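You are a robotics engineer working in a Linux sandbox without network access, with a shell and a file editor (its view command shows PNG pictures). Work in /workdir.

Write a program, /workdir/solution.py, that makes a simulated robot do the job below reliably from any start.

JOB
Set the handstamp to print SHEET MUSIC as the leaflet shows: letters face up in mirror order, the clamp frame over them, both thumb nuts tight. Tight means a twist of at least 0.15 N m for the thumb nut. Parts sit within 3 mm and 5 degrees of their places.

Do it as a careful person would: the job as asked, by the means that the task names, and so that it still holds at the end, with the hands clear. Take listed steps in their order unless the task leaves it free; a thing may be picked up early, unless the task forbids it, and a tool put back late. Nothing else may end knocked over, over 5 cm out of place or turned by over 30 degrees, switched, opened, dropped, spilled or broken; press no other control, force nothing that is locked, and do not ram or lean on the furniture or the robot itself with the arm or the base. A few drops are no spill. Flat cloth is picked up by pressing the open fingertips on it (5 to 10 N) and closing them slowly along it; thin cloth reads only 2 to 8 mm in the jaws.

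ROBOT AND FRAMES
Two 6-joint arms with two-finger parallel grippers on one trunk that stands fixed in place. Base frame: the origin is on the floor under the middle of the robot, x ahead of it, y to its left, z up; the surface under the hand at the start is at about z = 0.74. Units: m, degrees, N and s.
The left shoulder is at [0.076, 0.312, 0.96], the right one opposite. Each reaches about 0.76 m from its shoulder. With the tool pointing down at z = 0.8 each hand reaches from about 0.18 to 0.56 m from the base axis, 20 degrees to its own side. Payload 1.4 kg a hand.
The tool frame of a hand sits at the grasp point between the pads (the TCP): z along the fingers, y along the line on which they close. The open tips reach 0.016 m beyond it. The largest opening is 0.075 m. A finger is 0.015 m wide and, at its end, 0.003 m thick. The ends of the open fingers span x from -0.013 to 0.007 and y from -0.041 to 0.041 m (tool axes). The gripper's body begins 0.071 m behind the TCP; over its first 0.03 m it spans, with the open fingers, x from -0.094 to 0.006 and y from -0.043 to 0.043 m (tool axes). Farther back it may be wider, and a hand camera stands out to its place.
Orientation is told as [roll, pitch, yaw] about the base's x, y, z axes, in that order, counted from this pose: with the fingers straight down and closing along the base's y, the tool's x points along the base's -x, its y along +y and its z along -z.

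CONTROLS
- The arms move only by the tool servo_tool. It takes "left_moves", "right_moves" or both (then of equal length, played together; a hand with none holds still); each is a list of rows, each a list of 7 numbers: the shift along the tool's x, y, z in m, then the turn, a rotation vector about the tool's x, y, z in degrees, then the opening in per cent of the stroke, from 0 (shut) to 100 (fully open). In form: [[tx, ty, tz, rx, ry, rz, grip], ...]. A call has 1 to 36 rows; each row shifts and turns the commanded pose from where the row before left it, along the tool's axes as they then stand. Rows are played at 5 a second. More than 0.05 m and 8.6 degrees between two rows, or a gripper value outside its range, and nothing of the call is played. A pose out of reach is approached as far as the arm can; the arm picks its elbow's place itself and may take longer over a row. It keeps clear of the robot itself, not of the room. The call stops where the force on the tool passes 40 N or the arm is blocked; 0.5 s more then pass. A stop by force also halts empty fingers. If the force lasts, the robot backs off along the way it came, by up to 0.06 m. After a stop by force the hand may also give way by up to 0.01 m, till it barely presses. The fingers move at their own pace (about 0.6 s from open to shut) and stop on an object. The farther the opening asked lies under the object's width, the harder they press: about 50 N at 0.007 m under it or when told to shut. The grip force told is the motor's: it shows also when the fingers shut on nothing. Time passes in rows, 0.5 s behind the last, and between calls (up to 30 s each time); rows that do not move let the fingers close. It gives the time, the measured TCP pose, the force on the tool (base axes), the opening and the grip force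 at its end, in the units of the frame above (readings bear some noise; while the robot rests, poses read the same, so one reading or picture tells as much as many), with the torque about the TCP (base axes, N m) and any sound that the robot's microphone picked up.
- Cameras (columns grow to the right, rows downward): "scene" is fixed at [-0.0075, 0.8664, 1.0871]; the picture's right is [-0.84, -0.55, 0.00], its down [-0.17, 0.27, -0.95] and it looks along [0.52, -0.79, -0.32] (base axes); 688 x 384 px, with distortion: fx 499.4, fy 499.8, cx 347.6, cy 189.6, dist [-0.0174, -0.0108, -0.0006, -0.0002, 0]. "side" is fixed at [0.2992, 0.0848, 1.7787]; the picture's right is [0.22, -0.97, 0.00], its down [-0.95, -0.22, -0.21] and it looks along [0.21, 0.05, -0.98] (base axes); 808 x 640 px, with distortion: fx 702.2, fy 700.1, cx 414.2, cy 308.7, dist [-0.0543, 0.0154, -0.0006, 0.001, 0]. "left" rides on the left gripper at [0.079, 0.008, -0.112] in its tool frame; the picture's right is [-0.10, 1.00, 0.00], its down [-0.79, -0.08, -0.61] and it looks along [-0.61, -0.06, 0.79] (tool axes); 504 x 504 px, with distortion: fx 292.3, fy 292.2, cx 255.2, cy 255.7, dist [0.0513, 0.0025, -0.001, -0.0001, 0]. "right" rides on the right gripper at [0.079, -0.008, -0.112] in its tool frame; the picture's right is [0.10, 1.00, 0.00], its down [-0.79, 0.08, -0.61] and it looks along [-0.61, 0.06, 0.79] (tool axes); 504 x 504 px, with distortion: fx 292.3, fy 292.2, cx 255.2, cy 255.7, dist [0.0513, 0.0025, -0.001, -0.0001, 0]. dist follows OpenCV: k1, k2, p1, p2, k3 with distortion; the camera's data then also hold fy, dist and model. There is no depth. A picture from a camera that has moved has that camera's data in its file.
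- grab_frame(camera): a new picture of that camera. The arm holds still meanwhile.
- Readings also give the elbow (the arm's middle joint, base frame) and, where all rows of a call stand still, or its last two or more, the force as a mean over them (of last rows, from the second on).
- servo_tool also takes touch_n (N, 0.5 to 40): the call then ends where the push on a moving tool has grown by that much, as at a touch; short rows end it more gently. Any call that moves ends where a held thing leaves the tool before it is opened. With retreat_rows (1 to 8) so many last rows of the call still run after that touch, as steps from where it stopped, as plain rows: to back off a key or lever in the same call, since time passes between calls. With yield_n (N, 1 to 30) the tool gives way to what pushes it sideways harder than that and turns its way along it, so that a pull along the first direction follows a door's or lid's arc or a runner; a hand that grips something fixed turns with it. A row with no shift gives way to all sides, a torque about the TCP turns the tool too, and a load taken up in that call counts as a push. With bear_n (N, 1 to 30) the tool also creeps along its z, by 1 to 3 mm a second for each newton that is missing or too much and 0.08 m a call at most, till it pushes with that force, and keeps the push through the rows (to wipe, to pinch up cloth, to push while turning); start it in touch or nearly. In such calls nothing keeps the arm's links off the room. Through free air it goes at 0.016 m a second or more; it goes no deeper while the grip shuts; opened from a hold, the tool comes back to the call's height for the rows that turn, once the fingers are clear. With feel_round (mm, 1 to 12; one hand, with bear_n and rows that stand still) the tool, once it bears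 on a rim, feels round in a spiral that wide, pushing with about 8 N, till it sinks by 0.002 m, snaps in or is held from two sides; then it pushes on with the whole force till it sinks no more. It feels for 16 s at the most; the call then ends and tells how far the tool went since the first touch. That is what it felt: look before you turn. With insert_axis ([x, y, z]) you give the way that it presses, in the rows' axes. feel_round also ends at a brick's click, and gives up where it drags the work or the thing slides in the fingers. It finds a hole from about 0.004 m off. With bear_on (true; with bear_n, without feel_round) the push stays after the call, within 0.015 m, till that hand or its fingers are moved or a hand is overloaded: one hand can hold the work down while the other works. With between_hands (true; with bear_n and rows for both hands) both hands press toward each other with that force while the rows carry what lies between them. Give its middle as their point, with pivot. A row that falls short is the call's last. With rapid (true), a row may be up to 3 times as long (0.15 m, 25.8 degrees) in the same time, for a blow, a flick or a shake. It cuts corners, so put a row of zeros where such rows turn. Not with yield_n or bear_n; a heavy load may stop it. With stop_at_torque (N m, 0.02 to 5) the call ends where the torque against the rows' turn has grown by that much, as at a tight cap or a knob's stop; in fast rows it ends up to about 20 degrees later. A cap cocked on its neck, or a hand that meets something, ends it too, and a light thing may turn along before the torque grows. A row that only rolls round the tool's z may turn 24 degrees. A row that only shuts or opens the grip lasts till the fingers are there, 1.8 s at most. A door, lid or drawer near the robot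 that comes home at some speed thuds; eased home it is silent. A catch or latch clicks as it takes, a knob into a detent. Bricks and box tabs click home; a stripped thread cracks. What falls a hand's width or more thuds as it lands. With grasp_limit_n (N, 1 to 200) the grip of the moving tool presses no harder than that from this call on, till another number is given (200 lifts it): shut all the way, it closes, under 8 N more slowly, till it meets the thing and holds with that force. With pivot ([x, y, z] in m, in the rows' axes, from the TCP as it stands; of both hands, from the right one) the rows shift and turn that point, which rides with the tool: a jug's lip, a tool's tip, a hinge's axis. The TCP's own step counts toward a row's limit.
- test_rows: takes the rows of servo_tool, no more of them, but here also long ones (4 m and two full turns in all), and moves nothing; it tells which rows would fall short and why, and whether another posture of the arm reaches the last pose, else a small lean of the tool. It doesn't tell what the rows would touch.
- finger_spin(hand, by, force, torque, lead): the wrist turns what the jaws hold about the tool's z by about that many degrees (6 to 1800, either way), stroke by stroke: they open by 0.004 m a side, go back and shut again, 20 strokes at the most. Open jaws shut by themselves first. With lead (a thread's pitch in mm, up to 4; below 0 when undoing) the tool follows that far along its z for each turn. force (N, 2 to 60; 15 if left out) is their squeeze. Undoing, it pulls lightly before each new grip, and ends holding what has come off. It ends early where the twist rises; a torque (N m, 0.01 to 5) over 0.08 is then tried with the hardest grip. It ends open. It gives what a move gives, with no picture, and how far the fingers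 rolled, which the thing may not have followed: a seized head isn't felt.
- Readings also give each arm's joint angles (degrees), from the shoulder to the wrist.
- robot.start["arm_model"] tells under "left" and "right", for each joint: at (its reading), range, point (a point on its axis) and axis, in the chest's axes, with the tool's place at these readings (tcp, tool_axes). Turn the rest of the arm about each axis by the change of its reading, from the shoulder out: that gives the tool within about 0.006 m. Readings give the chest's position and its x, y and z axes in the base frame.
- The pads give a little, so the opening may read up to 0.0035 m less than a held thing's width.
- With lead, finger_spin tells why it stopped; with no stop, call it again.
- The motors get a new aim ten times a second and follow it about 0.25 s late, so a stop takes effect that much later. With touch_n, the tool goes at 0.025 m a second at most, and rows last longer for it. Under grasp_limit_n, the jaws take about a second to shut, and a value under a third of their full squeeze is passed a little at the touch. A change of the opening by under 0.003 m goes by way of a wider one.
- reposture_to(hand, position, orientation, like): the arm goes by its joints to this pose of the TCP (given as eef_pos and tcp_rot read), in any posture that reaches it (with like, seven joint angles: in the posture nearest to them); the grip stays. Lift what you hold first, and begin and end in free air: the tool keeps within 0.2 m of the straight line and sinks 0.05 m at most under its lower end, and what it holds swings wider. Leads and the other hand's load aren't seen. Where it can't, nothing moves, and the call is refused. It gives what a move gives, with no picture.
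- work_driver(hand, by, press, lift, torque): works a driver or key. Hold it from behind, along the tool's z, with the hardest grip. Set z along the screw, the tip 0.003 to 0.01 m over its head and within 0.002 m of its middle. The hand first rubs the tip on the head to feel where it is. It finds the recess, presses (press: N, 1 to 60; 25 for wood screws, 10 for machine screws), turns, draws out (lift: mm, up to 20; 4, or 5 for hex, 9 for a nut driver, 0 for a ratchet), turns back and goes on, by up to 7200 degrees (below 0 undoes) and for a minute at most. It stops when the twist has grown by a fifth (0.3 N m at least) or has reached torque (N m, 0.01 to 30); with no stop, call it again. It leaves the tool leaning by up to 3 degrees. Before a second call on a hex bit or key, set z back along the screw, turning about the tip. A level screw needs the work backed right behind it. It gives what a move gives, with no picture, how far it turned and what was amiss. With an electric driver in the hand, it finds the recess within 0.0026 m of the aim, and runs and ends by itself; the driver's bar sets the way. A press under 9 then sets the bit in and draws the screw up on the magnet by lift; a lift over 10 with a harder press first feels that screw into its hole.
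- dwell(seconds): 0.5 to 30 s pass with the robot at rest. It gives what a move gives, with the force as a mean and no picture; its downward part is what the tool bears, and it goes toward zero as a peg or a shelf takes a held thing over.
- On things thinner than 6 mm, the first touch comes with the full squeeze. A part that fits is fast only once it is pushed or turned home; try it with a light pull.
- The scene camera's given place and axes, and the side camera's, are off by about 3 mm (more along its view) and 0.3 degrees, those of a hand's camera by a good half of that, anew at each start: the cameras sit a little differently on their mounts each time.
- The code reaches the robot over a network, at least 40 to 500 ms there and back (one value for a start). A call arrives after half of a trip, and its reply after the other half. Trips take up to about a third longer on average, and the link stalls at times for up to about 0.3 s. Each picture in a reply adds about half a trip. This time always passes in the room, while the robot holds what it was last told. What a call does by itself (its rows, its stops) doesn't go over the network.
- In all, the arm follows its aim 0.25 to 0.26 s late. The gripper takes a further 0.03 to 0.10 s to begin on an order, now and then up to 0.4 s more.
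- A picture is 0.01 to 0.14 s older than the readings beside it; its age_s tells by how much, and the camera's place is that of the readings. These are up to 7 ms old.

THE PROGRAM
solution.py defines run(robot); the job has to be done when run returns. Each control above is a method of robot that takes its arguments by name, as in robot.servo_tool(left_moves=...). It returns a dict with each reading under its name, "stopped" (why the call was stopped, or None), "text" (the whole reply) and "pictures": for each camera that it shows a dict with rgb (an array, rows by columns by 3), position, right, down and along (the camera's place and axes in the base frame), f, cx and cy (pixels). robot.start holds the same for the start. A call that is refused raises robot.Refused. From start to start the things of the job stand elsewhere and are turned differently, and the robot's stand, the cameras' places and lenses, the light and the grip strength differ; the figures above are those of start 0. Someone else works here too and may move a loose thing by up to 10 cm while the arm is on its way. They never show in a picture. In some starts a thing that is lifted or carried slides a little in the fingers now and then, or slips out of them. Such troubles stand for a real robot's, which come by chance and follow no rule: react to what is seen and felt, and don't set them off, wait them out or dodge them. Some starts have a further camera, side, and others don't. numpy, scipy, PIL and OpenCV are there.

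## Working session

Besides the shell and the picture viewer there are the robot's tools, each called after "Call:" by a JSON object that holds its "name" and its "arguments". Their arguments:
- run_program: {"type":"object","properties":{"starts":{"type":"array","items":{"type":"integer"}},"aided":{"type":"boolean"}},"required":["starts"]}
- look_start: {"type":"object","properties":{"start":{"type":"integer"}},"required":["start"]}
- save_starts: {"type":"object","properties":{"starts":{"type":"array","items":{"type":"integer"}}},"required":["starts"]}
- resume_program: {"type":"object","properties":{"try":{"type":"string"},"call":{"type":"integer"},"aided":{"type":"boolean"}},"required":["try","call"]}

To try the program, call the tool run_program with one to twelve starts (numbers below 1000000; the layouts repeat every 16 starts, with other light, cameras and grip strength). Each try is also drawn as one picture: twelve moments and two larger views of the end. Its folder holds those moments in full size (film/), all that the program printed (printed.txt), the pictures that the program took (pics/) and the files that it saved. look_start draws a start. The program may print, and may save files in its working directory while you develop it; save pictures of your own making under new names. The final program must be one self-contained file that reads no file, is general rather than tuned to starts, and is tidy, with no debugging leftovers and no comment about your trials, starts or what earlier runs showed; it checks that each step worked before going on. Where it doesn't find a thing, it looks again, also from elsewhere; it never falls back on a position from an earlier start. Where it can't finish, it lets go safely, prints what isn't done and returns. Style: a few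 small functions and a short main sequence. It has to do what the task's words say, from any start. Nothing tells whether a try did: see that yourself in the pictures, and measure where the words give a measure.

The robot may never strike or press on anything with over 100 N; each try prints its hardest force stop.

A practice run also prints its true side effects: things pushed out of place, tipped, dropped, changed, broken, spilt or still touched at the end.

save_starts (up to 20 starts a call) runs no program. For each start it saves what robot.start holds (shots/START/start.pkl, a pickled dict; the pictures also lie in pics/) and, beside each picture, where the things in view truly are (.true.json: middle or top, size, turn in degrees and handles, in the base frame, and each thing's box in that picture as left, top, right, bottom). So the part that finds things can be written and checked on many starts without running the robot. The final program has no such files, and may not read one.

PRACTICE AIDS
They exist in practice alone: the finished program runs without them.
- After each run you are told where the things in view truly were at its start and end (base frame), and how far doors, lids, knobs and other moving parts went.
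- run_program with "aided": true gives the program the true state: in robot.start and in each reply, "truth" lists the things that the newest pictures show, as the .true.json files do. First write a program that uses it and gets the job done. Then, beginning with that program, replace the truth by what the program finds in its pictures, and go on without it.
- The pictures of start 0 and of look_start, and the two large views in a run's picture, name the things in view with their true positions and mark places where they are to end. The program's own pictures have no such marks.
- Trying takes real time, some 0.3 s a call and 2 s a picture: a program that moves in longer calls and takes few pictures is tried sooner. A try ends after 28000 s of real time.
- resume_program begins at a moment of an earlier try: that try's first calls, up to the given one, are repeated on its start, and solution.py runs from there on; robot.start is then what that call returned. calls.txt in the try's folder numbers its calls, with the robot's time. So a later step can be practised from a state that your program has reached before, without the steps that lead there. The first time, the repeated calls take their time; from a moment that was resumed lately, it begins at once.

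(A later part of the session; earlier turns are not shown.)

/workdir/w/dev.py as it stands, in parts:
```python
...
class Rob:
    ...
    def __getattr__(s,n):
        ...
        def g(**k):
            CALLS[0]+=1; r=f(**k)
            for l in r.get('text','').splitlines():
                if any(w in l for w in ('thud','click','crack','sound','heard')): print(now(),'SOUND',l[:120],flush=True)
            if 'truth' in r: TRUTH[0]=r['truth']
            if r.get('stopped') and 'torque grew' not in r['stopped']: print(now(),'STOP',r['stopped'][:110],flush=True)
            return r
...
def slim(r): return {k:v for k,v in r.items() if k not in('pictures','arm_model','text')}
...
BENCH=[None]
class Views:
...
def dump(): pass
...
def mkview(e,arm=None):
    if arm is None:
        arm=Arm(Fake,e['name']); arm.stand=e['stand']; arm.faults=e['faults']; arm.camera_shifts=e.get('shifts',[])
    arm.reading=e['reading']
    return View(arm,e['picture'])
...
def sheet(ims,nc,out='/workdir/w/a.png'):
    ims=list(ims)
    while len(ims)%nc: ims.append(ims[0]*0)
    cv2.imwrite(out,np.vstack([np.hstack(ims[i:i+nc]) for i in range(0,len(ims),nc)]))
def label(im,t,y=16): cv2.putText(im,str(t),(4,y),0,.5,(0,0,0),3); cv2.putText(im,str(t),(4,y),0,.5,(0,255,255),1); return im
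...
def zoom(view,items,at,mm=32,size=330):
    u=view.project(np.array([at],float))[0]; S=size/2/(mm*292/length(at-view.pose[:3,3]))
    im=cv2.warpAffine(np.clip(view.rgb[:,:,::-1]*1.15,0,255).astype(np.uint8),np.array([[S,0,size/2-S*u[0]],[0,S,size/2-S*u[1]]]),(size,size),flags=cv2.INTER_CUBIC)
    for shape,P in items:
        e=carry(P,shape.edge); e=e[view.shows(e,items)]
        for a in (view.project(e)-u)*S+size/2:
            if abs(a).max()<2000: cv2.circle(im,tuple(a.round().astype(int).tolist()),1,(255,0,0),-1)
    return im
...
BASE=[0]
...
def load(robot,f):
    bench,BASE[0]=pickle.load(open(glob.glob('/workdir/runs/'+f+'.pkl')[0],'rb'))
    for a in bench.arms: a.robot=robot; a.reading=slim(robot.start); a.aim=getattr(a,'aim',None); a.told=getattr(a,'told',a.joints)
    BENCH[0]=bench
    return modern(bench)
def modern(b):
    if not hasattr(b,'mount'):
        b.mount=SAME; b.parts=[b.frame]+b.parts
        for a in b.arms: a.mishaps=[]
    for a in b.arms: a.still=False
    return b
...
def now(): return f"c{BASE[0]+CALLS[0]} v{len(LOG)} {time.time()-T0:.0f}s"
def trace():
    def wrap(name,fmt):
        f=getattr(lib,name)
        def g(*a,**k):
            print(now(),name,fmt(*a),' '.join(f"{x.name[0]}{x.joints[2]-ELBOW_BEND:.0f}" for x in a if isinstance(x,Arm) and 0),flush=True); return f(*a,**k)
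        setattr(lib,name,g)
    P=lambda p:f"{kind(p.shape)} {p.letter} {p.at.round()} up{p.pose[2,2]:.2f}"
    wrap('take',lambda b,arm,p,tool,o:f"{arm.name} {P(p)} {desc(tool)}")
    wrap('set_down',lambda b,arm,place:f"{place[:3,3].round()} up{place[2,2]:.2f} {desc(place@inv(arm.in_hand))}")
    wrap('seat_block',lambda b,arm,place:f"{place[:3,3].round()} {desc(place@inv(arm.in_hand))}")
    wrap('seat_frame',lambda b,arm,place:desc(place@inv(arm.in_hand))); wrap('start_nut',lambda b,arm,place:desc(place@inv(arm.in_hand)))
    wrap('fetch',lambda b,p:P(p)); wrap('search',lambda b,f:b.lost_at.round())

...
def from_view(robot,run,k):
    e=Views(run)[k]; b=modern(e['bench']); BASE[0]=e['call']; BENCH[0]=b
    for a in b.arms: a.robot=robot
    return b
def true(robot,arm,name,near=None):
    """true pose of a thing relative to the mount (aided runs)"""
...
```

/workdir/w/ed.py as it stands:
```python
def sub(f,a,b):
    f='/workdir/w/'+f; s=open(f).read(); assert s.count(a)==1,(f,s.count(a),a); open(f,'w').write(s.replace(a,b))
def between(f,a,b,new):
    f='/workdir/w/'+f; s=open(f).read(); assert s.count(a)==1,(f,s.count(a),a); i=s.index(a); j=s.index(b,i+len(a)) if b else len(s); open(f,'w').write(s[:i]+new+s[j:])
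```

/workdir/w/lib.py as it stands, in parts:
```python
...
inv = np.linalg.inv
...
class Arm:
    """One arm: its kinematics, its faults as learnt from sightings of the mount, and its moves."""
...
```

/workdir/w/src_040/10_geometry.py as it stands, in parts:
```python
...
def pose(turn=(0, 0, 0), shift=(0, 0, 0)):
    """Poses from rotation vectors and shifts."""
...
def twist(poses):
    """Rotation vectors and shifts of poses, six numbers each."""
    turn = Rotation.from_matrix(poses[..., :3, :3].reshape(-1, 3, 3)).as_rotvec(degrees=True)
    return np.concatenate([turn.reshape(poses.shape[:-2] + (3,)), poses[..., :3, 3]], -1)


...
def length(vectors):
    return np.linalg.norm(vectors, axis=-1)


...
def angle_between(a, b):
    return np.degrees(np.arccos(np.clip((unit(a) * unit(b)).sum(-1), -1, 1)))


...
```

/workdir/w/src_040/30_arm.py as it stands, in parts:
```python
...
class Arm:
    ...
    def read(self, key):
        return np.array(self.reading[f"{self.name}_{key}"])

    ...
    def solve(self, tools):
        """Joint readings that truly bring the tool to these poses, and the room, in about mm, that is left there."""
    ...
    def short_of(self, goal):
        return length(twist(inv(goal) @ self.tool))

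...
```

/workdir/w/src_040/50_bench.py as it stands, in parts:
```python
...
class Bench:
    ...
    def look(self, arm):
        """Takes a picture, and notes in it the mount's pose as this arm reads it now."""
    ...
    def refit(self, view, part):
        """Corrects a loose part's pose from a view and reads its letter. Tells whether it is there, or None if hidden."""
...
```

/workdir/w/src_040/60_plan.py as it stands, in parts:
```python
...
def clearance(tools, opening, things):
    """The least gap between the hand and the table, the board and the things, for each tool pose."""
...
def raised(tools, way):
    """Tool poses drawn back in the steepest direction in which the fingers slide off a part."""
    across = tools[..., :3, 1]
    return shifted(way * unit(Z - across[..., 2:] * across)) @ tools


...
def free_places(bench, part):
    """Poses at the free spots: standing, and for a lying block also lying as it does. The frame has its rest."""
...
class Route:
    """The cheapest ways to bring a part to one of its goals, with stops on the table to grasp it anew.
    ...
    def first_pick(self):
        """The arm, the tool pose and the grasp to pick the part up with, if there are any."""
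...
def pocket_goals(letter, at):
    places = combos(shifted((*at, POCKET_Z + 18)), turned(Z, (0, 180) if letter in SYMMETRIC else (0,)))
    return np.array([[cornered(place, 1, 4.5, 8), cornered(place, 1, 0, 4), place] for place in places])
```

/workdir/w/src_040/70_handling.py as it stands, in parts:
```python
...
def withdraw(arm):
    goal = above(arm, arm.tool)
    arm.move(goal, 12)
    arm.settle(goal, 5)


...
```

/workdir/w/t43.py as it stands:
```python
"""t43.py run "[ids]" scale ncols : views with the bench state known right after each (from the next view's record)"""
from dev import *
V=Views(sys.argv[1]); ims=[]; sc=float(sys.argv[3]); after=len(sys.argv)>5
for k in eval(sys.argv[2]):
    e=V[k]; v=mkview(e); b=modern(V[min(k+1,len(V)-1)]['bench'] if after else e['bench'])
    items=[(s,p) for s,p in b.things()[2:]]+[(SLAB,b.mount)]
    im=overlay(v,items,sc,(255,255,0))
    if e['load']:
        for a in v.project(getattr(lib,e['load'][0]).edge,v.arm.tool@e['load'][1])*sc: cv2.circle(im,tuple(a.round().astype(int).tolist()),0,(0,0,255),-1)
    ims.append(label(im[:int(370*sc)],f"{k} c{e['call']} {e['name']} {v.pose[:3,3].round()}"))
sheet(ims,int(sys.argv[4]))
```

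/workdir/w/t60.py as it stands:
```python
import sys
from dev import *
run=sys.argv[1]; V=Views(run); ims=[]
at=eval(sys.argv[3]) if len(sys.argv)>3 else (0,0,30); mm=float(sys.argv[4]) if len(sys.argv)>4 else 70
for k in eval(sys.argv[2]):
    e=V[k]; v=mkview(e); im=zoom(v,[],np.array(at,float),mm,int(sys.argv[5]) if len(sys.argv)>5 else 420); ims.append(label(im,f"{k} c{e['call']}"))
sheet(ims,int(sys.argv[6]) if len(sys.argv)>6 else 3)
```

View /workdir/w/a.png

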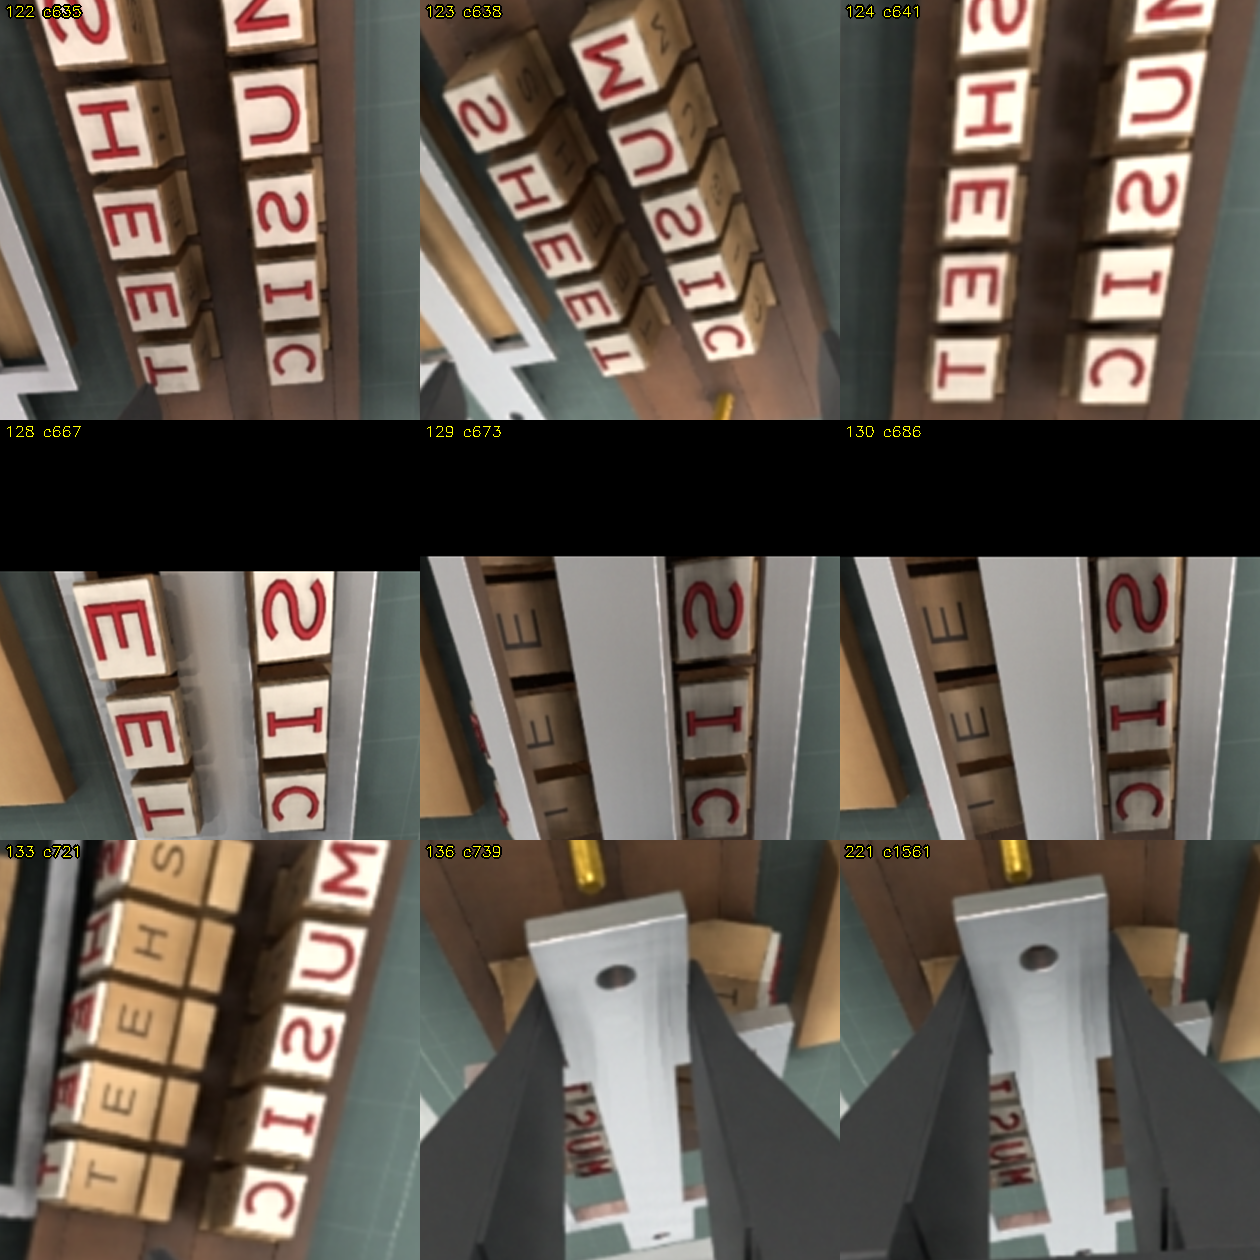

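```bash
cd /workdir/w; OMP_NUM_THREADS=1 python3 t60.py 040_start24 "[64,65,66,67,68,69,70,72,82]" "(150,15,10)" 110; cat > t61.py <<'EOF'
from dev import *
V=Views('040_start24'); e=V[66]; b=e['bench']; 
e=V[65]; b=modern(e['bench']); arm=b.arms[0]; print(arm.load and arm.load.letter, twist(arm.in_hand), twist(inv(arm.in_hand)))
part=arm.load
# in-hand as logged
held=pose((8.5,8.8,-138.2),(172.3,22.8,85.2)); arm.in_hand=inv(arm.tool)@held; print(twist(arm.in_hand))
places=free_places(b,part); tools=places@inv(arm.in_hand)
print(places[::12,:3,3])
sl=angle_between(tools[:,:3,2],-Z); room=np.minimum(arm.solve(tools)[1],arm.solve(raised(tools,50))[1]+4)
print(sl[0],tools[0,2,:3]); print(room.reshape(-1,12).round())
print(clearance(tools,36,[]).reshape(-1,12).round(1))
EOF
OMP_NUM_THREADS=1 python3 t61.py
```

```text
U [ 94.15 -94.15 -49.01   8.78  -0.    13.41] [-94.15  94.15  49.01  -0.    -5.95  14.89]
[ 93.03 -89.58 -52.3    7.52   0.5   11.95]
[[-170. -100.   11.]
 [-170.    0.   11.]
 [-230.   80.   11.]
 [-230. -180.   11.]
 [-130.  100.   11.]
 [-130. -200.   11.]]
59.28457458586824 [-0.86 -0.01 -0.51]
[[-189. -239. -229. -158.  -81.   80.  129.  112.   78.   68.   54. -101.]
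 [-129. -158. -178. -139.  -81.   35.  101.   80.   74.   67.   84.  -46.]
 [-114. -155. -184. -149. -102.  -16.   83.   20.  -17.  -20.  -25.  -49.]
 [-275. -303. -269. -173.  -42.   91.  156.   55.  -26.  -30.  -51. -185.]
 [ -87. -139. -176. -161. -116.  -40.   81.   88.   60.   73.  104.   11.]
 [-401. -446. -428. -346. -191.   55.  144.  161.  157.  117.  -94. -291.]]
[[-1.7 -7.3 -7.3 -7.3 -7.3 -6.9 -1.7 -1.7 -1.7 -1.7 -1.7 -1.7]
 [-1.7 -7.3 -7.3 -7.3 -7.3 -6.9 -1.7 -1.7 -1.7 -1.7 -1.7 -1.7]
 [-1.7 -1.7 -7.3 -7.3 -6.9 -1.7 -1.7 -1.7 -1.7 -1.7 -1.7 -1.7]
 [-1.7 -1.7 -7.3 -7.3 -6.9 -1.7 -1.7 -1.7 -1.7 -1.7 -1.7 -1.7]
 [-1.7 -7.3 -7.3 -7.3 -7.3 -7.3 -1.7 -1.7 -1.7 -1.7 -1.7 -1.7]
 [-1.7 -7.3 -7.3 -7.3 -7.3 -7.3 -1.7 -1.7 -1.7 -1.7 -1.7 -1.7]]
```

View /workdir/w/a.png

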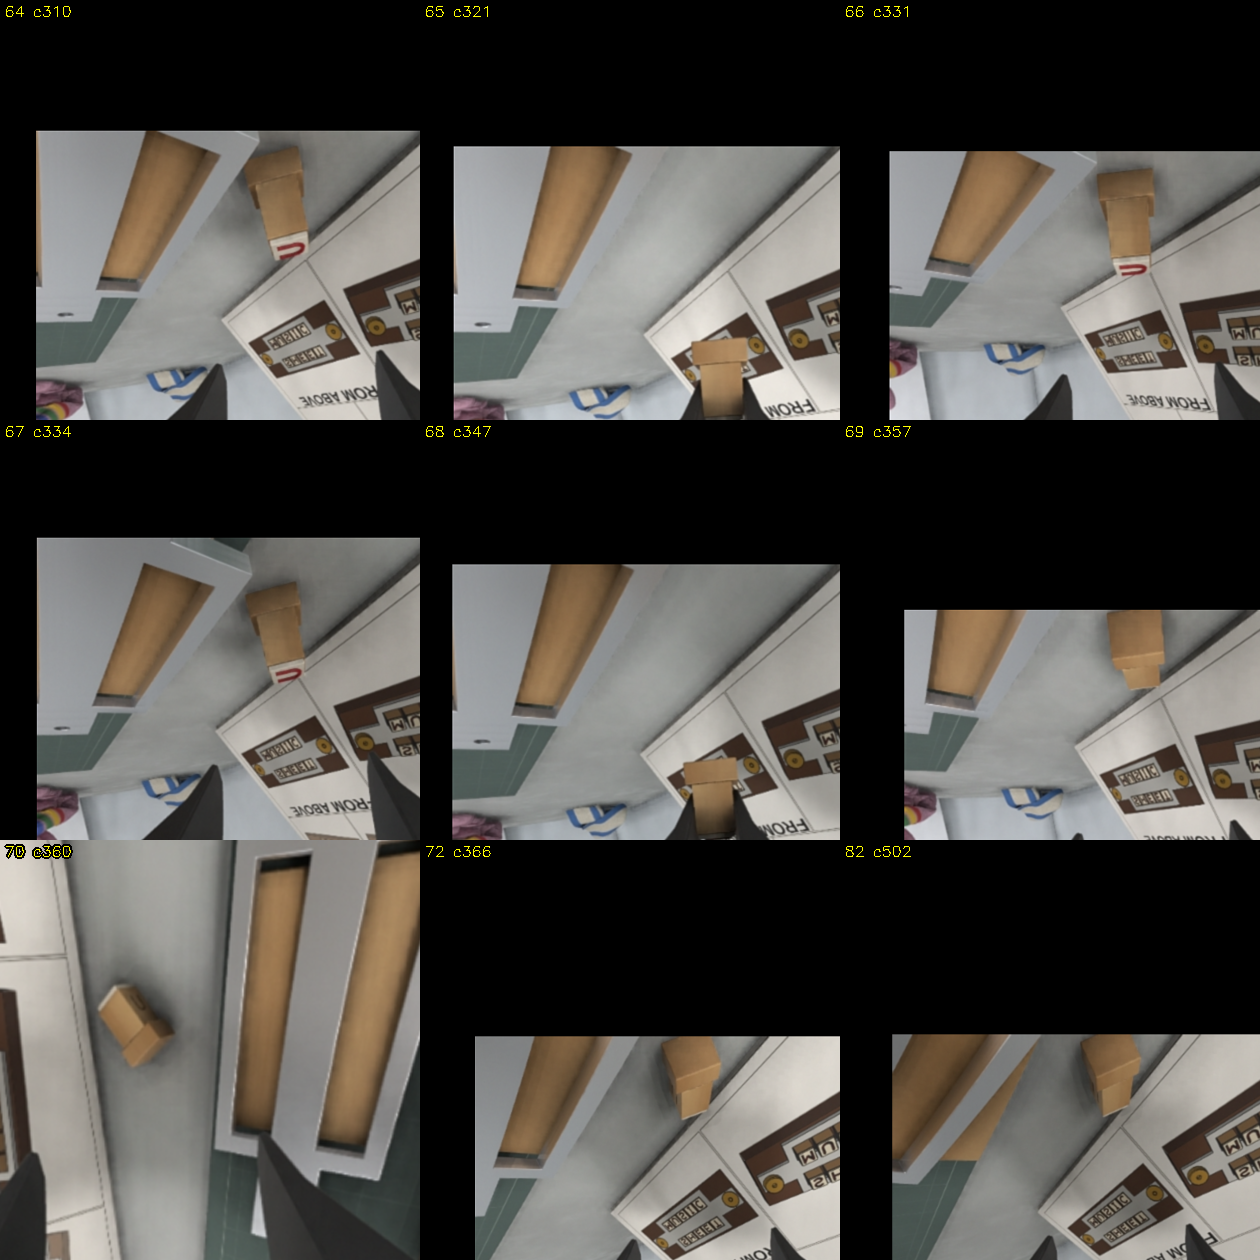

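```bash
cd /workdir; for s in 13 14 15 16 17 18 21 22 23; do echo "--- $s"; grep -v "turn \|sink\|weak\|HEIGHT" runs/040_start$s/log.txt | grep -B2 "STOP\|SOUND\|: it \|: the " | grep -v "^--\|putting the frame" | cut -c1-135 | awk '!seen[$0]++' | head -42 | sed 's/ v[0-9]* [0-9]*s / /; s/  */ /g'; done
```

```text
--- 13
setting the letter H | f[102 0] n[ 159 -150] S[ 104 -179] M[140 155] b[-123 -29] U[-154 -27] T[-183 327] H[ 7 334] I[-24 272] n[-
c142 take left BLOCK H [ 7. 334. 18.] up1.00 sl5b sk-0 
c150 setting the letter H: the hand did not get down to it
setting the letter E | f[102 0] n[ 159 -150] S[ 104 -179] M[140 155] b[-123 -29] U[-154 -27] T[-183 327] I[-24 272] n[-149 164] C
c177 take right BLOCK E [ 186. -267. 11.] up1.00 sl35c sk-0 
c188 setting the letter E: the hand did not get down to it
setting the letter C | f[102 0] n[ 159 -150] n[-149 164] C[ 62 -344]
c424 take right BLOCK C [ 62. -344. 19.] up1.00 sl0b sk-0 
c434 setting the letter C: the hand did not get down to it
--- 14
c159 held [ 6.2 -6.1 0. 20.2 -46.9 81.2] mount [-0.1 -0.5 1.7 0.2] R op 17.1
c161 dip [ 2.7 2.8 11.9]
c170 setting the letter S: it did not go into its pocket
setting the letter E | f[102 0] U[ 72 -159] E[-120 -117] T[187 119] I[-120 5] S[-141 -165] n[161 281] M[-86 226] C[ -66 -325] E[ 
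c282 take left BLOCK E [ -13. -224. 17.] up1.00 sl25b sk-24 
c291 setting the letter E: the hand did not get down to it
c585 fetch NUT None [161. 281. 3.] up0.84 
c585 take left NUT None [161. 281. 3.] up0.84 sl39c sk1 
c597 fastening the left nut: the hand did not get down to it
c604 fetch NUT None [160. 280. 8.] up0.74 
c604 take left NUT None [160. 280. 8.] up0.74 sl40c sk-0 
c607 STOP stopped (left hand): the arm was blocked; the commanded pose is now the measured one
c610 STOP stopped in row 5 (left hand): the arm was blocked; the commanded pose is now the measured one
c613 STOP stopped in row 6 (left hand): the arm was blocked (hand on something outside); the commanded pose is now the m
c615 fastening the left nut: the left arm did not get where it was sent
c620 fetch NUT None [160. 280. 8.] up0.74 
c620 take left NUT None [160. 280. 8.] up0.74 sl39c sk0 
c622 STOP stopped (left hand): the arm was blocked; the commanded pose is now the measured one
c625 STOP stopped in row 5 (left hand): the arm was blocked; the commanded pose is now the measured one
c628 STOP stopped in row 6 (left hand): the arm was blocked (hand on something outside); the commanded pose is now the m
c630 fastening the left nut: the left arm did not get where it was sent
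c635 fetch NUT None [160. 280. 8.] up0.74 
c635 take left NUT None [160. 280. 8.] up0.74 sl40c sk0 
c636 STOP stopped in row 5 (left hand): the arm was blocked (hand on something outside); the commanded pose is now the m
c639 STOP stopped in row 5 (left hand): the arm was blocked (hand on something outside); the commanded pose is now the m
c643 STOP stopped in row 3 (left hand): the force on the tool passed its limit at 40 N (the readings are from after the 
c645 fastening the left nut: the left arm did not get where it was sent
c649 fetch NUT None [160. 280. 8.] up0.74 
c649 take left NUT None [160. 280. 8.] up0.74 sl40c sk1 
c665 fastening the left nut: the hand did not get down to it
c671 fetch NUT None [157. 279. 8.] up0.74 
c671 take left NUT None [157. 279. 8.] up0.74 sl41c sk9 
c683 fastening the left nut: the hand did not get down to it
c688 fetch NUT None [158. 277. 7.] up0.74 
c688 take left NUT None [158. 277. 7.] up0.74 sl40c sk9 
c700 fastening the left nut: the hand did not get down to it
c705 fetch NUT None [160. 281. 6.] up0.75 
c705 take left NUT None [160. 281. 6.] up0.75 sl39c sk-1 
c709 STOP stopped (left hand): the arm was blocked; the commanded pose is now the measured one
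c712 STOP stopped in row 4 (left hand): the arm was blocked; the commanded pose is now the measured one
c714 fastening the left nut: the left arm did not get where it was sent
c756 set_down [163. 284. 6.] up0.87 sl40c sk-0 
--- 15
setting the letter T | f[102 0] C[-80 -4] S[-93 -78] n[-200 -96] T[191 25] I[-146 14] n[-122 288] M[-138 221] U[ 11 -341]
c235 take left BLOCK T [191. 25. 10.] up1.00 sl36c sk8 
c246 STOP stopped in row 2 (left hand): the force on the tool passed its limit at 40 N (the readings are from after the 
--- 16
fastening the right nut | n[ 138 -148]
c669 take left NUT None [ 138. -148. 9.] up1.00 sl35c sk-0 
c681 fastening the right nut: the fingers did not get hold of it
--- 17
c147 held [ 6.6 -7.9 -0.1 23. -48.4 84.1] mount [ 0. -0.6 1.3 0.2] R op 17.2
c149 dip [ 2.2 0.4 11.2]
c154 setting the letter S: it did not go into its pocket
fastening the left nut | n[ -28 -358] n[-19 370]
c502 take left NUT None [-19. 370. 3.] up1.00 sl0c sk0 
c507 fastening the left nut: it lies otherwise than it did
--- 18
c248 fetch BLOCK None [207. 221. 1.] up0.00 
c248 take left BLOCK None [207. 221. 1.] up0.00 sl32c sk0 
c260 STOP stopped in row 2 (left hand): the force on the tool passed its limit at 40 N (the readings are from after the 
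c346 held [ 6.6 -6.1 0.6 -16.5 -43.4 82.4] mount [ 0.1 -0.2 -2.3 0.7] R op 17.0
c349 dip [ 3.1 -1.7 9.9]
c354 setting the letter M: it did not go into its pocket
c673 held [ 0.4 -0.8 0.3 0.9 94.2 52.3] mount [ 0.7 0.9 -3.2 0.2] R op 24.0
c678 held [ 0.6 -0.5 0.1 2.2 94.1 52.5] mount [ 0.7 0.8 -3.2 -0.2] R op 24.0
c681 fastening the left nut: it did not go onto its stud
c682 set_down [-210. -140. 3.] up1.00 sl35c sk0 
c694 take left NUT None [ 53. 351. 10.] up0.97 sl1c sk-1 
c705 STOP stopped in row 8 (left hand): the held thing left the tool; the commanded pose is now the measured one
c709 fastening the left nut: the fingers did not get hold of it
--- 21
fastening the left nut | n[-87 39] n[ 81 225]
c469 take left NUT None [-87. 39. 11.] up0.96 sl3b sk-3 
c472 fastening the left nut: it lies otherwise than it did
--- 22
setting the letter E | f[102 0] n[ 57 158] E[-14 185] n[192 30] b[-134 35] I[150 259] b[ 82 403] M[176 215] b[ -51 -392] E[ -92 -2
c164 take right BLOCK E [ -92. -274. 2.] up0.99 sl6c sk-6 
c169 setting the letter E: it lies otherwise than it did
setting the letter T | f[102 0] n[ 57 158] n[192 30] b[-134 35] I[150 259] b[ 82 403] M[176 215] b[ -51 -392] U[ 43 -321]
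c235 take right BLOCK None [ -51. -392. 1.] up0.00 sl5c sk-1 
c246 setting the letter T: the fingers did not get hold of it
c268 fetch BLOCK None [ 27. 496. 3.] up-0.13 
c268 take left BLOCK None [ 27. 496. 3.] up-0.13 sl53c sk0 
c271 setting the letter T: it does not lie where it did
setting the letter M | f[102 0] n[ 57 158] b[-134 35] I[150 259] M[176 215] U[ 43 -321]
c313 take left BLOCK M [176. 215. 11.] up1.00 sl40c sk-0 
c322 setting the letter M: the hand did not get down to it
c360 held [ 6.3 -7.8 0.6 -16.9 -44.4 86.1] mount [ 0.4 -1.7 -1.9 0.3] R op 17.0
c363 dip [ 3.9 -2.1 10.8]
c367 setting the letter M: it did not go into its pocket
c686 held [ 0.1 0.1 -0. 0.1 1.7 61.2] mount [ 0.5 -1.8 -3.2 0. ] - op 27.8
c698 held [-2.1 -0.4 -0.6 1.1 1.3 61.4] mount [ 0.5 -1.6 -2.2 0. ] - op 27.8
c763 held [ 0.1 -0.3 -0.4 1.8 0.5 63.8] mount [ 0.4 -2. -2.9 0. ] - op 27.3
c775 held [-0.2 -0.8 -0.3 2.7 -0.2 65.4] mount [ 0.4 -1.5 -2.9 0. ] - op 27.3
c838 held [ 0.2 -0.9 0.1 3.6 0.9 63.9] mount [ 0.4 -2.1 -3.5 0. ] - op 27.9
c850 held [ 0. -0.2 0.2 2.5 0.6 65.5] mount [ 0.4 -2.1 -4.3 0. ] - op 27.9
c918 held [-0.2 -0.6 -0. 1.6 0.1 64. ] mount [ 0.5 -1.6 -4.8 0. ] - op 27.6
c930 held [ 0.1 -0.4 -0.2 1.1 0.9 62.8] mount [ 0.5 -1.1 -4.3 0. ] - op 27.6
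c990 held [-0.2 -1. 0.1 1.7 -0.3 63. ] mount [ 0.5 -1.2 -4.3 0. ] - op 27.6
c1002 held [ 0.4 0.1 0.3 -1.3 0.9 59.5] mount [ 0.5 -1.2 -4.8 0. ] - op 27.6
c1009 set_down [89. -5. 17.] up1.00 sl17b sk-7 
c1023 take left FRAME None [93. -5. 18.] up1.00 sl8b sk-8 
c1078 held [ 0.1 -0.3 -0. 0.6 -0.5 62.8] mount [ 0.5 -0.3 -5.4 0. ] - op 27.4
c1090 held [ 0.8 -1.6 -0.1 -0.4 1. 61.4] mount [ 0.5 -0.3 -5.4 0. ] - op 27.4
c1154 held [-0. -0.4 0.1 2.3 0.2 63. ] mount [ 0.5 -0.3 -6. 0. ] - op 27.5
c1166 held [ 0.3 0.7 0.2 2.7 0.1 64.4] mount [ 0.5 -0.3 -6.5 0. ] - op 27.5
c1234 held [ 0.2 -0.1 -0. 3.3 6.8 59.2] mount [ 0.7 -1.8 -12.7 0. ] - op 27.4
c1246 held [ 0.3 -0.2 0.1 2.2 6.1 59.5] mount [ 0.7 -2.3 -12.5 0. ] - op 27.4
c1311 held [ 0. 0.1 0.3 -1.5 0.5 62.7] mount [ 0.7 0.7 -7.1 0. ] - op 27.9
c1323 held [ 0. -0.5 -0.1 0.3 -0.7 63.9] mount [ 0.7 0.7 -6.8 0. ] - op 27.5
c1392 held [ 0.3 0.4 -0.3 -0.1 -0.8 60.6] mount [ 0.7 0.2 -8.4 0. ] - op 27.9
c1404 held [ 0.4 0.1 -0.2 0.2 -0.6 60.7] mount [ 0.7 0.5 -7.7 0. ] - op 27.8
c1473 held [-0.2 0. -0.3 1.7 -0.1 60.8] mount [ 1. -0.7 -6.9 0. ] - op 27.3
c1485 held [ 0.2 -0.4 0.1 1.5 1.3 62.3] mount [ 1. -0.7 -7.9 0. ] - op 27.3
c1549 held [-0.1 -0.5 -0.3 2.5 -0.2 64.2] mount [ 1.5 -0.9 -7.6 0. ] - op 27.6
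c1561 held [ 0.7 0.1 -0.1 0.8 -0.3 61.3] mount [ 1.5 0.1 -6.8 0. ] - op 27.6
--- 23
setting the letter H | f[102 0] n[-72 34] S[-122 -217] n[133 159] T[ 23 169] C[-172 1] U[ 0 -169] b[199 242] H[103 241] M[-159 
c138 take left BLOCK H [103. 241. 17.] up1.00 sl15c sk0 
c152 setting the letter H: it does not lie well in the fingers
```

```bash
cd /workdir; sed -n '143,152p' runs/040_start13/calls.txt | cut -c1-330; ls runs/040_start13 runs/040_start13/film; ls runs/040_start13/pics | head -5
```

```text
143 317.8 s servo_tool
144 319.1 s dwell
145 319.4 s grab_frame
146 321.6 s servo_tool
147 323.6 s servo_tool
148 325.0 s dwell
149 326.6 s servo_tool
150 327.9 s dwell
151 330.3 s servo_tool
152 331.5 s servo_tool
runs/040_start13:
calls.txt
end.pkl
film
film.png
log.txt
pics
printed.txt
solution.py
step0.pkl
step1.pkl
step10.pkl
step11.pkl
step12.pkl
step13.pkl
step2.pkl
step3.pkl
step4.pkl
step5.pkl
step6.pkl
step7.pkl
step8.pkl
step9.pkl
views

runs/040_start13/film:
00_0s.png
01_51s.png
02_113s.png
03_191s.png
04_302s.png
05_467s.png
06_649s.png
07_861s.png
08_1063s.png
09_1322s.png
10_1627s.png
11_1985s.png
000_left.json
000_left.png
000_right.json
000_right.png
000_scene.json
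```

```bash
cd /workdir/w; cat > t62.py <<'EOF'
import sys
from dev import *
# pairs of (run, view, point): zoom with known parts overlaid
ims=[]
for run,ks,at in eval(sys.argv[1]):
    V=Views(run)
    for k in ks:
        e=V[k]; v=mkview(e); b=e['bench']
        items=[(p.shape,p.pose) for p in b.parts if length(p.at-at)<60 and p is not v.arm.load]
        ims.append(label(zoom(v,items,np.array(at,float),float(sys.argv[2]) if len(sys.argv)>2 else 45,320),f"{run[4:]} {k} c{e['call']}"))
sheet(ims,4)
EOF
OMP_NUM_THREADS=1 python3 t62.py "[('040_start13',[39,40],(7,334,18)),('040_start13',[44,45],(186,-267,11)),('040_start13',[81,82],(62,-344,18)),('040_start14',[62,63],(-13,-224,17)),('040_start22',[66,67],(176,215,11)),('040_start23',[39,40],(103,241,17))]"
```

```text
(no output)
```

View /workdir/w/a.png

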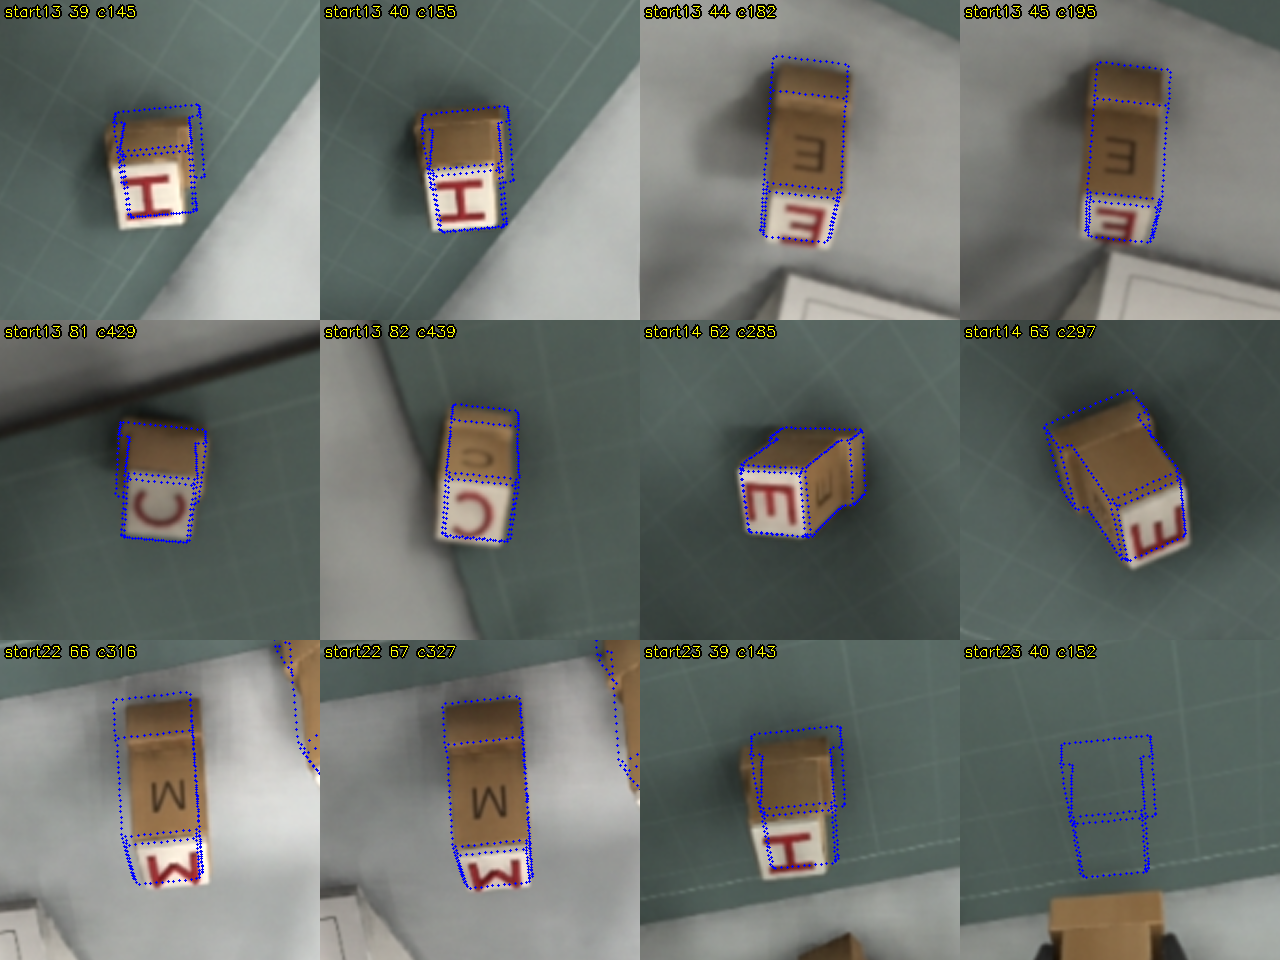

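```bash
cd /workdir/w; python3 - <<'EOF'
from ed import *
sub('dev.py',"            if 'truth' in r: TRUTH[0]","            pickle.dump((BASE[0]+CALLS[0],n,k,slim(r),BENCH[0] and [(a.told.copy(),a.aim) for a in BENCH[0].arms]),open('calls.pkl','ab'))\n            if 'truth' in r: TRUTH[0]")
sub('dev.py',"def trace():\n","""def calls(run):
    f=open(glob.glob(f'/workdir/runs/{run}')[0]+'/calls.pkl','rb'); out={}
    try:
        while 1: c=pickle.load(f); out[c[0]]=c[1:]
    except EOFError: return out
def trace(least=5):
    mv=Arm.move
    def move(s,goal,*a,**k):
        r=mv(s,goal,*a,**k)
        if s.short_of(goal)>least: print(now(),'  short',twist(s.tool@inv(goal))[:3].round(1),(s.tool-goal)[:3,3].round(1),'dq',(s.joints-s.solve(goal)[0]).round(1),'F',s.read('ft_force'),flush=True)
        return r
    Arm.move=move
""")
EOF
cat > /workdir/solution.py <<'EOF'
import os; os.environ['OMP_NUM_THREADS']='1'
import sys; sys.path.insert(0,'/workdir/w')
from dev import *
def run(robot):
    robot=Rob(robot); trace(0); b=from_view(robot,'040_start13',39); arm=b.arms[0]; arm.still=False
    part=[p for p in b.parts if p.letter=='H'][0]
    _,tool,_=Route(b,part,pocket_goals('H',(20,-21.5))).first_pick()
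    v=b.look(arm); old=part.pose; b.refit(v,part); tool=part.pose@inv(old)@tool
    print(arm.joints,arm.solve(tool),arm.tool[:3,3],tool[:3,3],arm.faults[:6])
    arm.grip=36
    arm.move(raised(tool,15)); arm.move(tool,6)
    for _ in range(4): arm.move(tool)
    print(true(robot,arm,'letter h'))
    withdraw(arm)
EOF
```

```text
(no output)
```

Call:
{"name": "resume_program", "arguments": {"try": "040_start13", "call": 145, "aided": true}}

```text
start 13: the program ran to its end; ended at 338 s after 12 calls; force stops 0; side effects: none; picture: runs/041_start13/film.png
truly, at the start (base frame, m): letter s block middle [0.589, -0.076, 0.765], turned -139.0 degrees; letter h block middle [0.495, 0.431, 0.765], turned -142.0 degrees; letter e block middle [0.67, -0.167, 0.758], turned 105.0 degrees; letter e block middle [0.363, 0.07, 0.749], turned -8.0 degrees; letter t block middle [0.305, 0.424, 0.758], turned -53.0 degrees; letter m block middle [0.623, 0.253, 0.765], turned 180.0 degrees; letter u block middle [0.332, 0.073, 0.758], turned -27.0 degrees; letter s block middle [0.461, -0.118, 0.765], turned -61.0 degrees; letter i block middle [0.463, 0.369, 0.765], turned 22.0 degrees; letter c block middle [0.547, -0.244, 0.765], turned 69.0 degrees; clamp frame middle [0.587, 0.1, 0.764], turned -90.0 degrees; thumb nut middle [0.338, 0.261, 0.747], turned 1.0 degrees; thumb nut middle [0.643, -0.047, 0.748], turned -80.0 degrees; stamp mount middle [0.485, 0.1, 0.768], turned -90.0 degrees; stamp project board middle [0.515, 0.1, 0.743], turned -90.0 degrees; frame rest middle [0.587, 0.1, 0.754], turned -90.0 degrees
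truly, at the end (base frame, m): letter s block middle [0.589, -0.076, 0.765], turned -139.0 degrees; letter h block middle [0.495, 0.431, 0.765], turned -142.0 degrees; letter e block middle [0.67, -0.167, 0.758], turned 105.0 degrees; letter e block middle [0.363, 0.07, 0.749], turned -8.0 degrees; letter t block middle [0.305, 0.424, 0.758], turned -53.0 degrees; letter m block middle [0.623, 0.253, 0.765], turned 180.0 degrees; letter u block middle [0.332, 0.073, 0.758], turned -27.0 degrees; letter s block middle [0.505, 0.057, 0.779], turned -90.0 degrees; letter i block middle [0.463, 0.369, 0.765], turned 22.0 degrees; letter c block middle [0.547, -0.244, 0.765], turned 69.0 degrees; clamp frame middle [0.587, 0.1, 0.764], turned -90.0 degrees; thumb nut middle [0.338, 0.261, 0.747], turned 1.0 degrees; thumb nut middle [0.643, -0.047, 0.748], turned -80.0 degrees; closet door middle [0.227, -0.716, 1.056], slid to 0.88 (shut 0.0, open 0.88); label feeder middle [0.466, 0.455, 0.567], turned -90.0 degrees; stamp mount middle [0.485, 0.1, 0.768], turned -90.0 degrees
truly, parts that move: closet door slides from 0 (shut) to 880 (open) mm: 880 at the start, 880 to 880 on the way, 880 at the end
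[-19.35  57.61  53.91  67.12  90.34  14.05] (array([-19.07,  61.47,  57.65,  59.81,  90.38,  14.91]), array(72.7)) [  9.84 335.38  79.29] [ 12.05 333.24  31.46] [ 0.    1.03 -0.59  6.27 -1.93  4.18]
c148 v0 265s   short [-0.   0.4 -0.3] [ 0.8 -0.3 -0.7] dq [ 0.1  0.8 -1.4  0.9  0.1 -0.2] F [-10.5  -3.5   0.4]
c150 v0 267s   short [-0.1  0.4  0. ] [-0.9 -1.3 -6.2] dq [ 0.1  0.7  0.1 -0.4 -0.   0.1] F [0.7 0.2 0.9]
c152 v0 269s   short [-0.4  0.4 -0.1] [-2.  -1.4 -5.3] dq [-0.   0.4  0.6 -0.5 -0.2 -0.1] F [ 5.1  2.1 -0.8]
c153 v0 270s   short [-0.1 -0.4  0.1] [ 2.  -0.2  1.6] dq [ 0.  -0.  -0.4  0.1 -0.2  0.1] F [ 8.6  3.3 -1.4]
c154 v0 271s   short [0.  0.2 0.2] [-0.7  0.4 -1. ] dq [-0.1  0.1  0.   0.   0.1  0.1] F [3.1 0.9 0.1]
c155 v0 272s   short [-0.   0.  -0.2] [-0.3 -0.9 -0.9] dq [ 0.1 -0.   0.3 -0.2 -0.  -0.1] F [ 2.1  0.1 -1.7]
[ 10. 331.  18.] yaw -52.0 tilt 0 m[485. 100.]
c157 v0 275s   short [-0.   0.2 -0.1] [-0.1 -0.7 -1.4] dq [ 0.1  0.3 -0.2  0.1  0.  -0. ] F [ 0.8  0.1 -1.2]
```

```bash
cd /workdir/w; ls ../runs/040_start14/film; OMP_NUM_THREADS=1 python3 t43.py 040_start14 "[111,112,113,115,116,117,118,119,120,121,122,123]" 0.65 4; sed -n '/step12/,/step13/p' ../runs/040_start14/log.txt | grep -v STOP | tail -n +24 | cut -c1-140 | head -30
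```

```text
00_0s.png
01_57s.png
02_108s.png
03_215s.png
04_350s.png
05_544s.png
06_794s.png
07_981s.png
08_1208s.png
09_1569s.png
10_1946s.png
11_2367s.png
c705 v116 1930s fetch NUT None [160. 281.   6.] up0.75 
c705 v116 1931s take left NUT None [160. 281.   6.] up0.75 sl39c sk-1 
c714 v116 1941s fastening the left nut: the left arm did not get where it was sent
c719 v116 1947s fetch NUT None [160. 281.   6.] up0.75 
c719 v116 1948s take left NUT None [160. 281.   6.] up0.75 sl39c sk-1 
c731 v117 1964s set_down [160. 280.   8.] up0.74 sl39c sk-0 
c744 v118 1983s fetch NUT None [162. 282.   6.] up0.86 
c744 v118 1984s take left NUT None [162. 282.   6.] up0.86 sl40c sk-0 
c756 v119 2001s set_down [163. 284.   6.] up0.87 sl40c sk-0 
c766 v120 2017s take left NUT None [163. 282.   3.] up1.00 sl44c sk0 
c779 v121 2032s fastening the left nut: the fingers did not get hold of it
c780 v121 2034s take left NUT None [-211. -156.    2.] up1.00 sl0c sk0 
c790 v123 2049s   held [   1.7    1.    -0.  -210.6 -151.9   72.4] mount [-0.1  0.5 -1.8 -0.1] - op 24.7
c790 v123 2049s start_nut sl2c sk1 
c795 v124 2060s   weak mount 0.47 [ 0.1 -0.1  0.1  0.3 -0.7 -0.1]
c795 v124 2061s   held [-0.5  0.4 -0.2  0.1 91.5 69.7] mount [ 0.1  0.3 -0.7 -0.1] R op 24.7
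c797 v124 2067s   sink (0, 0, 8) [-1.6 -0.1 -1. ]
c799 v125 2071s   weak mount 0.47 [-0.7 -0.2  0.3  0.3 -0.8  0.9]
c799 v125 2071s   held [ 1.8 -0.6 -0.3 -1.3 91.2 44.8] mount [ 0.3  0.3 -0.8  0.8] R op 24.9
c805 v126 2084s   weak mount 0.49 [ 0.  -0.   0.2  0.2  0.6 -0.2]
c810 v127 2090s   weak mount 0.47 [ 0.1  0.1  0.  -0.7 -0.5 -0.3]
c813 v127 2106s turn 8 0.01 op 24.5 [-1.4 92.6 49.5]
c817 v128 2114s   weak mount 0.48 [ 0.  -0.1  0.3  0.1  0.7 -0.2]
c820 v128 2131s turn 8 0.06 op 25.0 [-1.2 92.8 50.6]
c825 v129 2141s   weak mount 0.48 [-0.1 -0.2  0.3 -0.   0.4 -0.6]
c828 v129 2158s turn 8 0.06 op 24.2 [-1.9 93.  48.4]
c832 v130 2167s   weak mount 0.45 [ 0.  -0.2  0.4 -0.1  1.  -0.3]
c835 v130 2182s turn 8 0.05 op 24.9 [-1.7 92.3 53.5]
c839 v131 2191s   weak mount 0.46 [-0.1 -0.2  0.5  0.   1.4 -0.4]
c842 v131 2210s turn 8 0.04 op 24.3 [-1.4 93.2 52. ]
```

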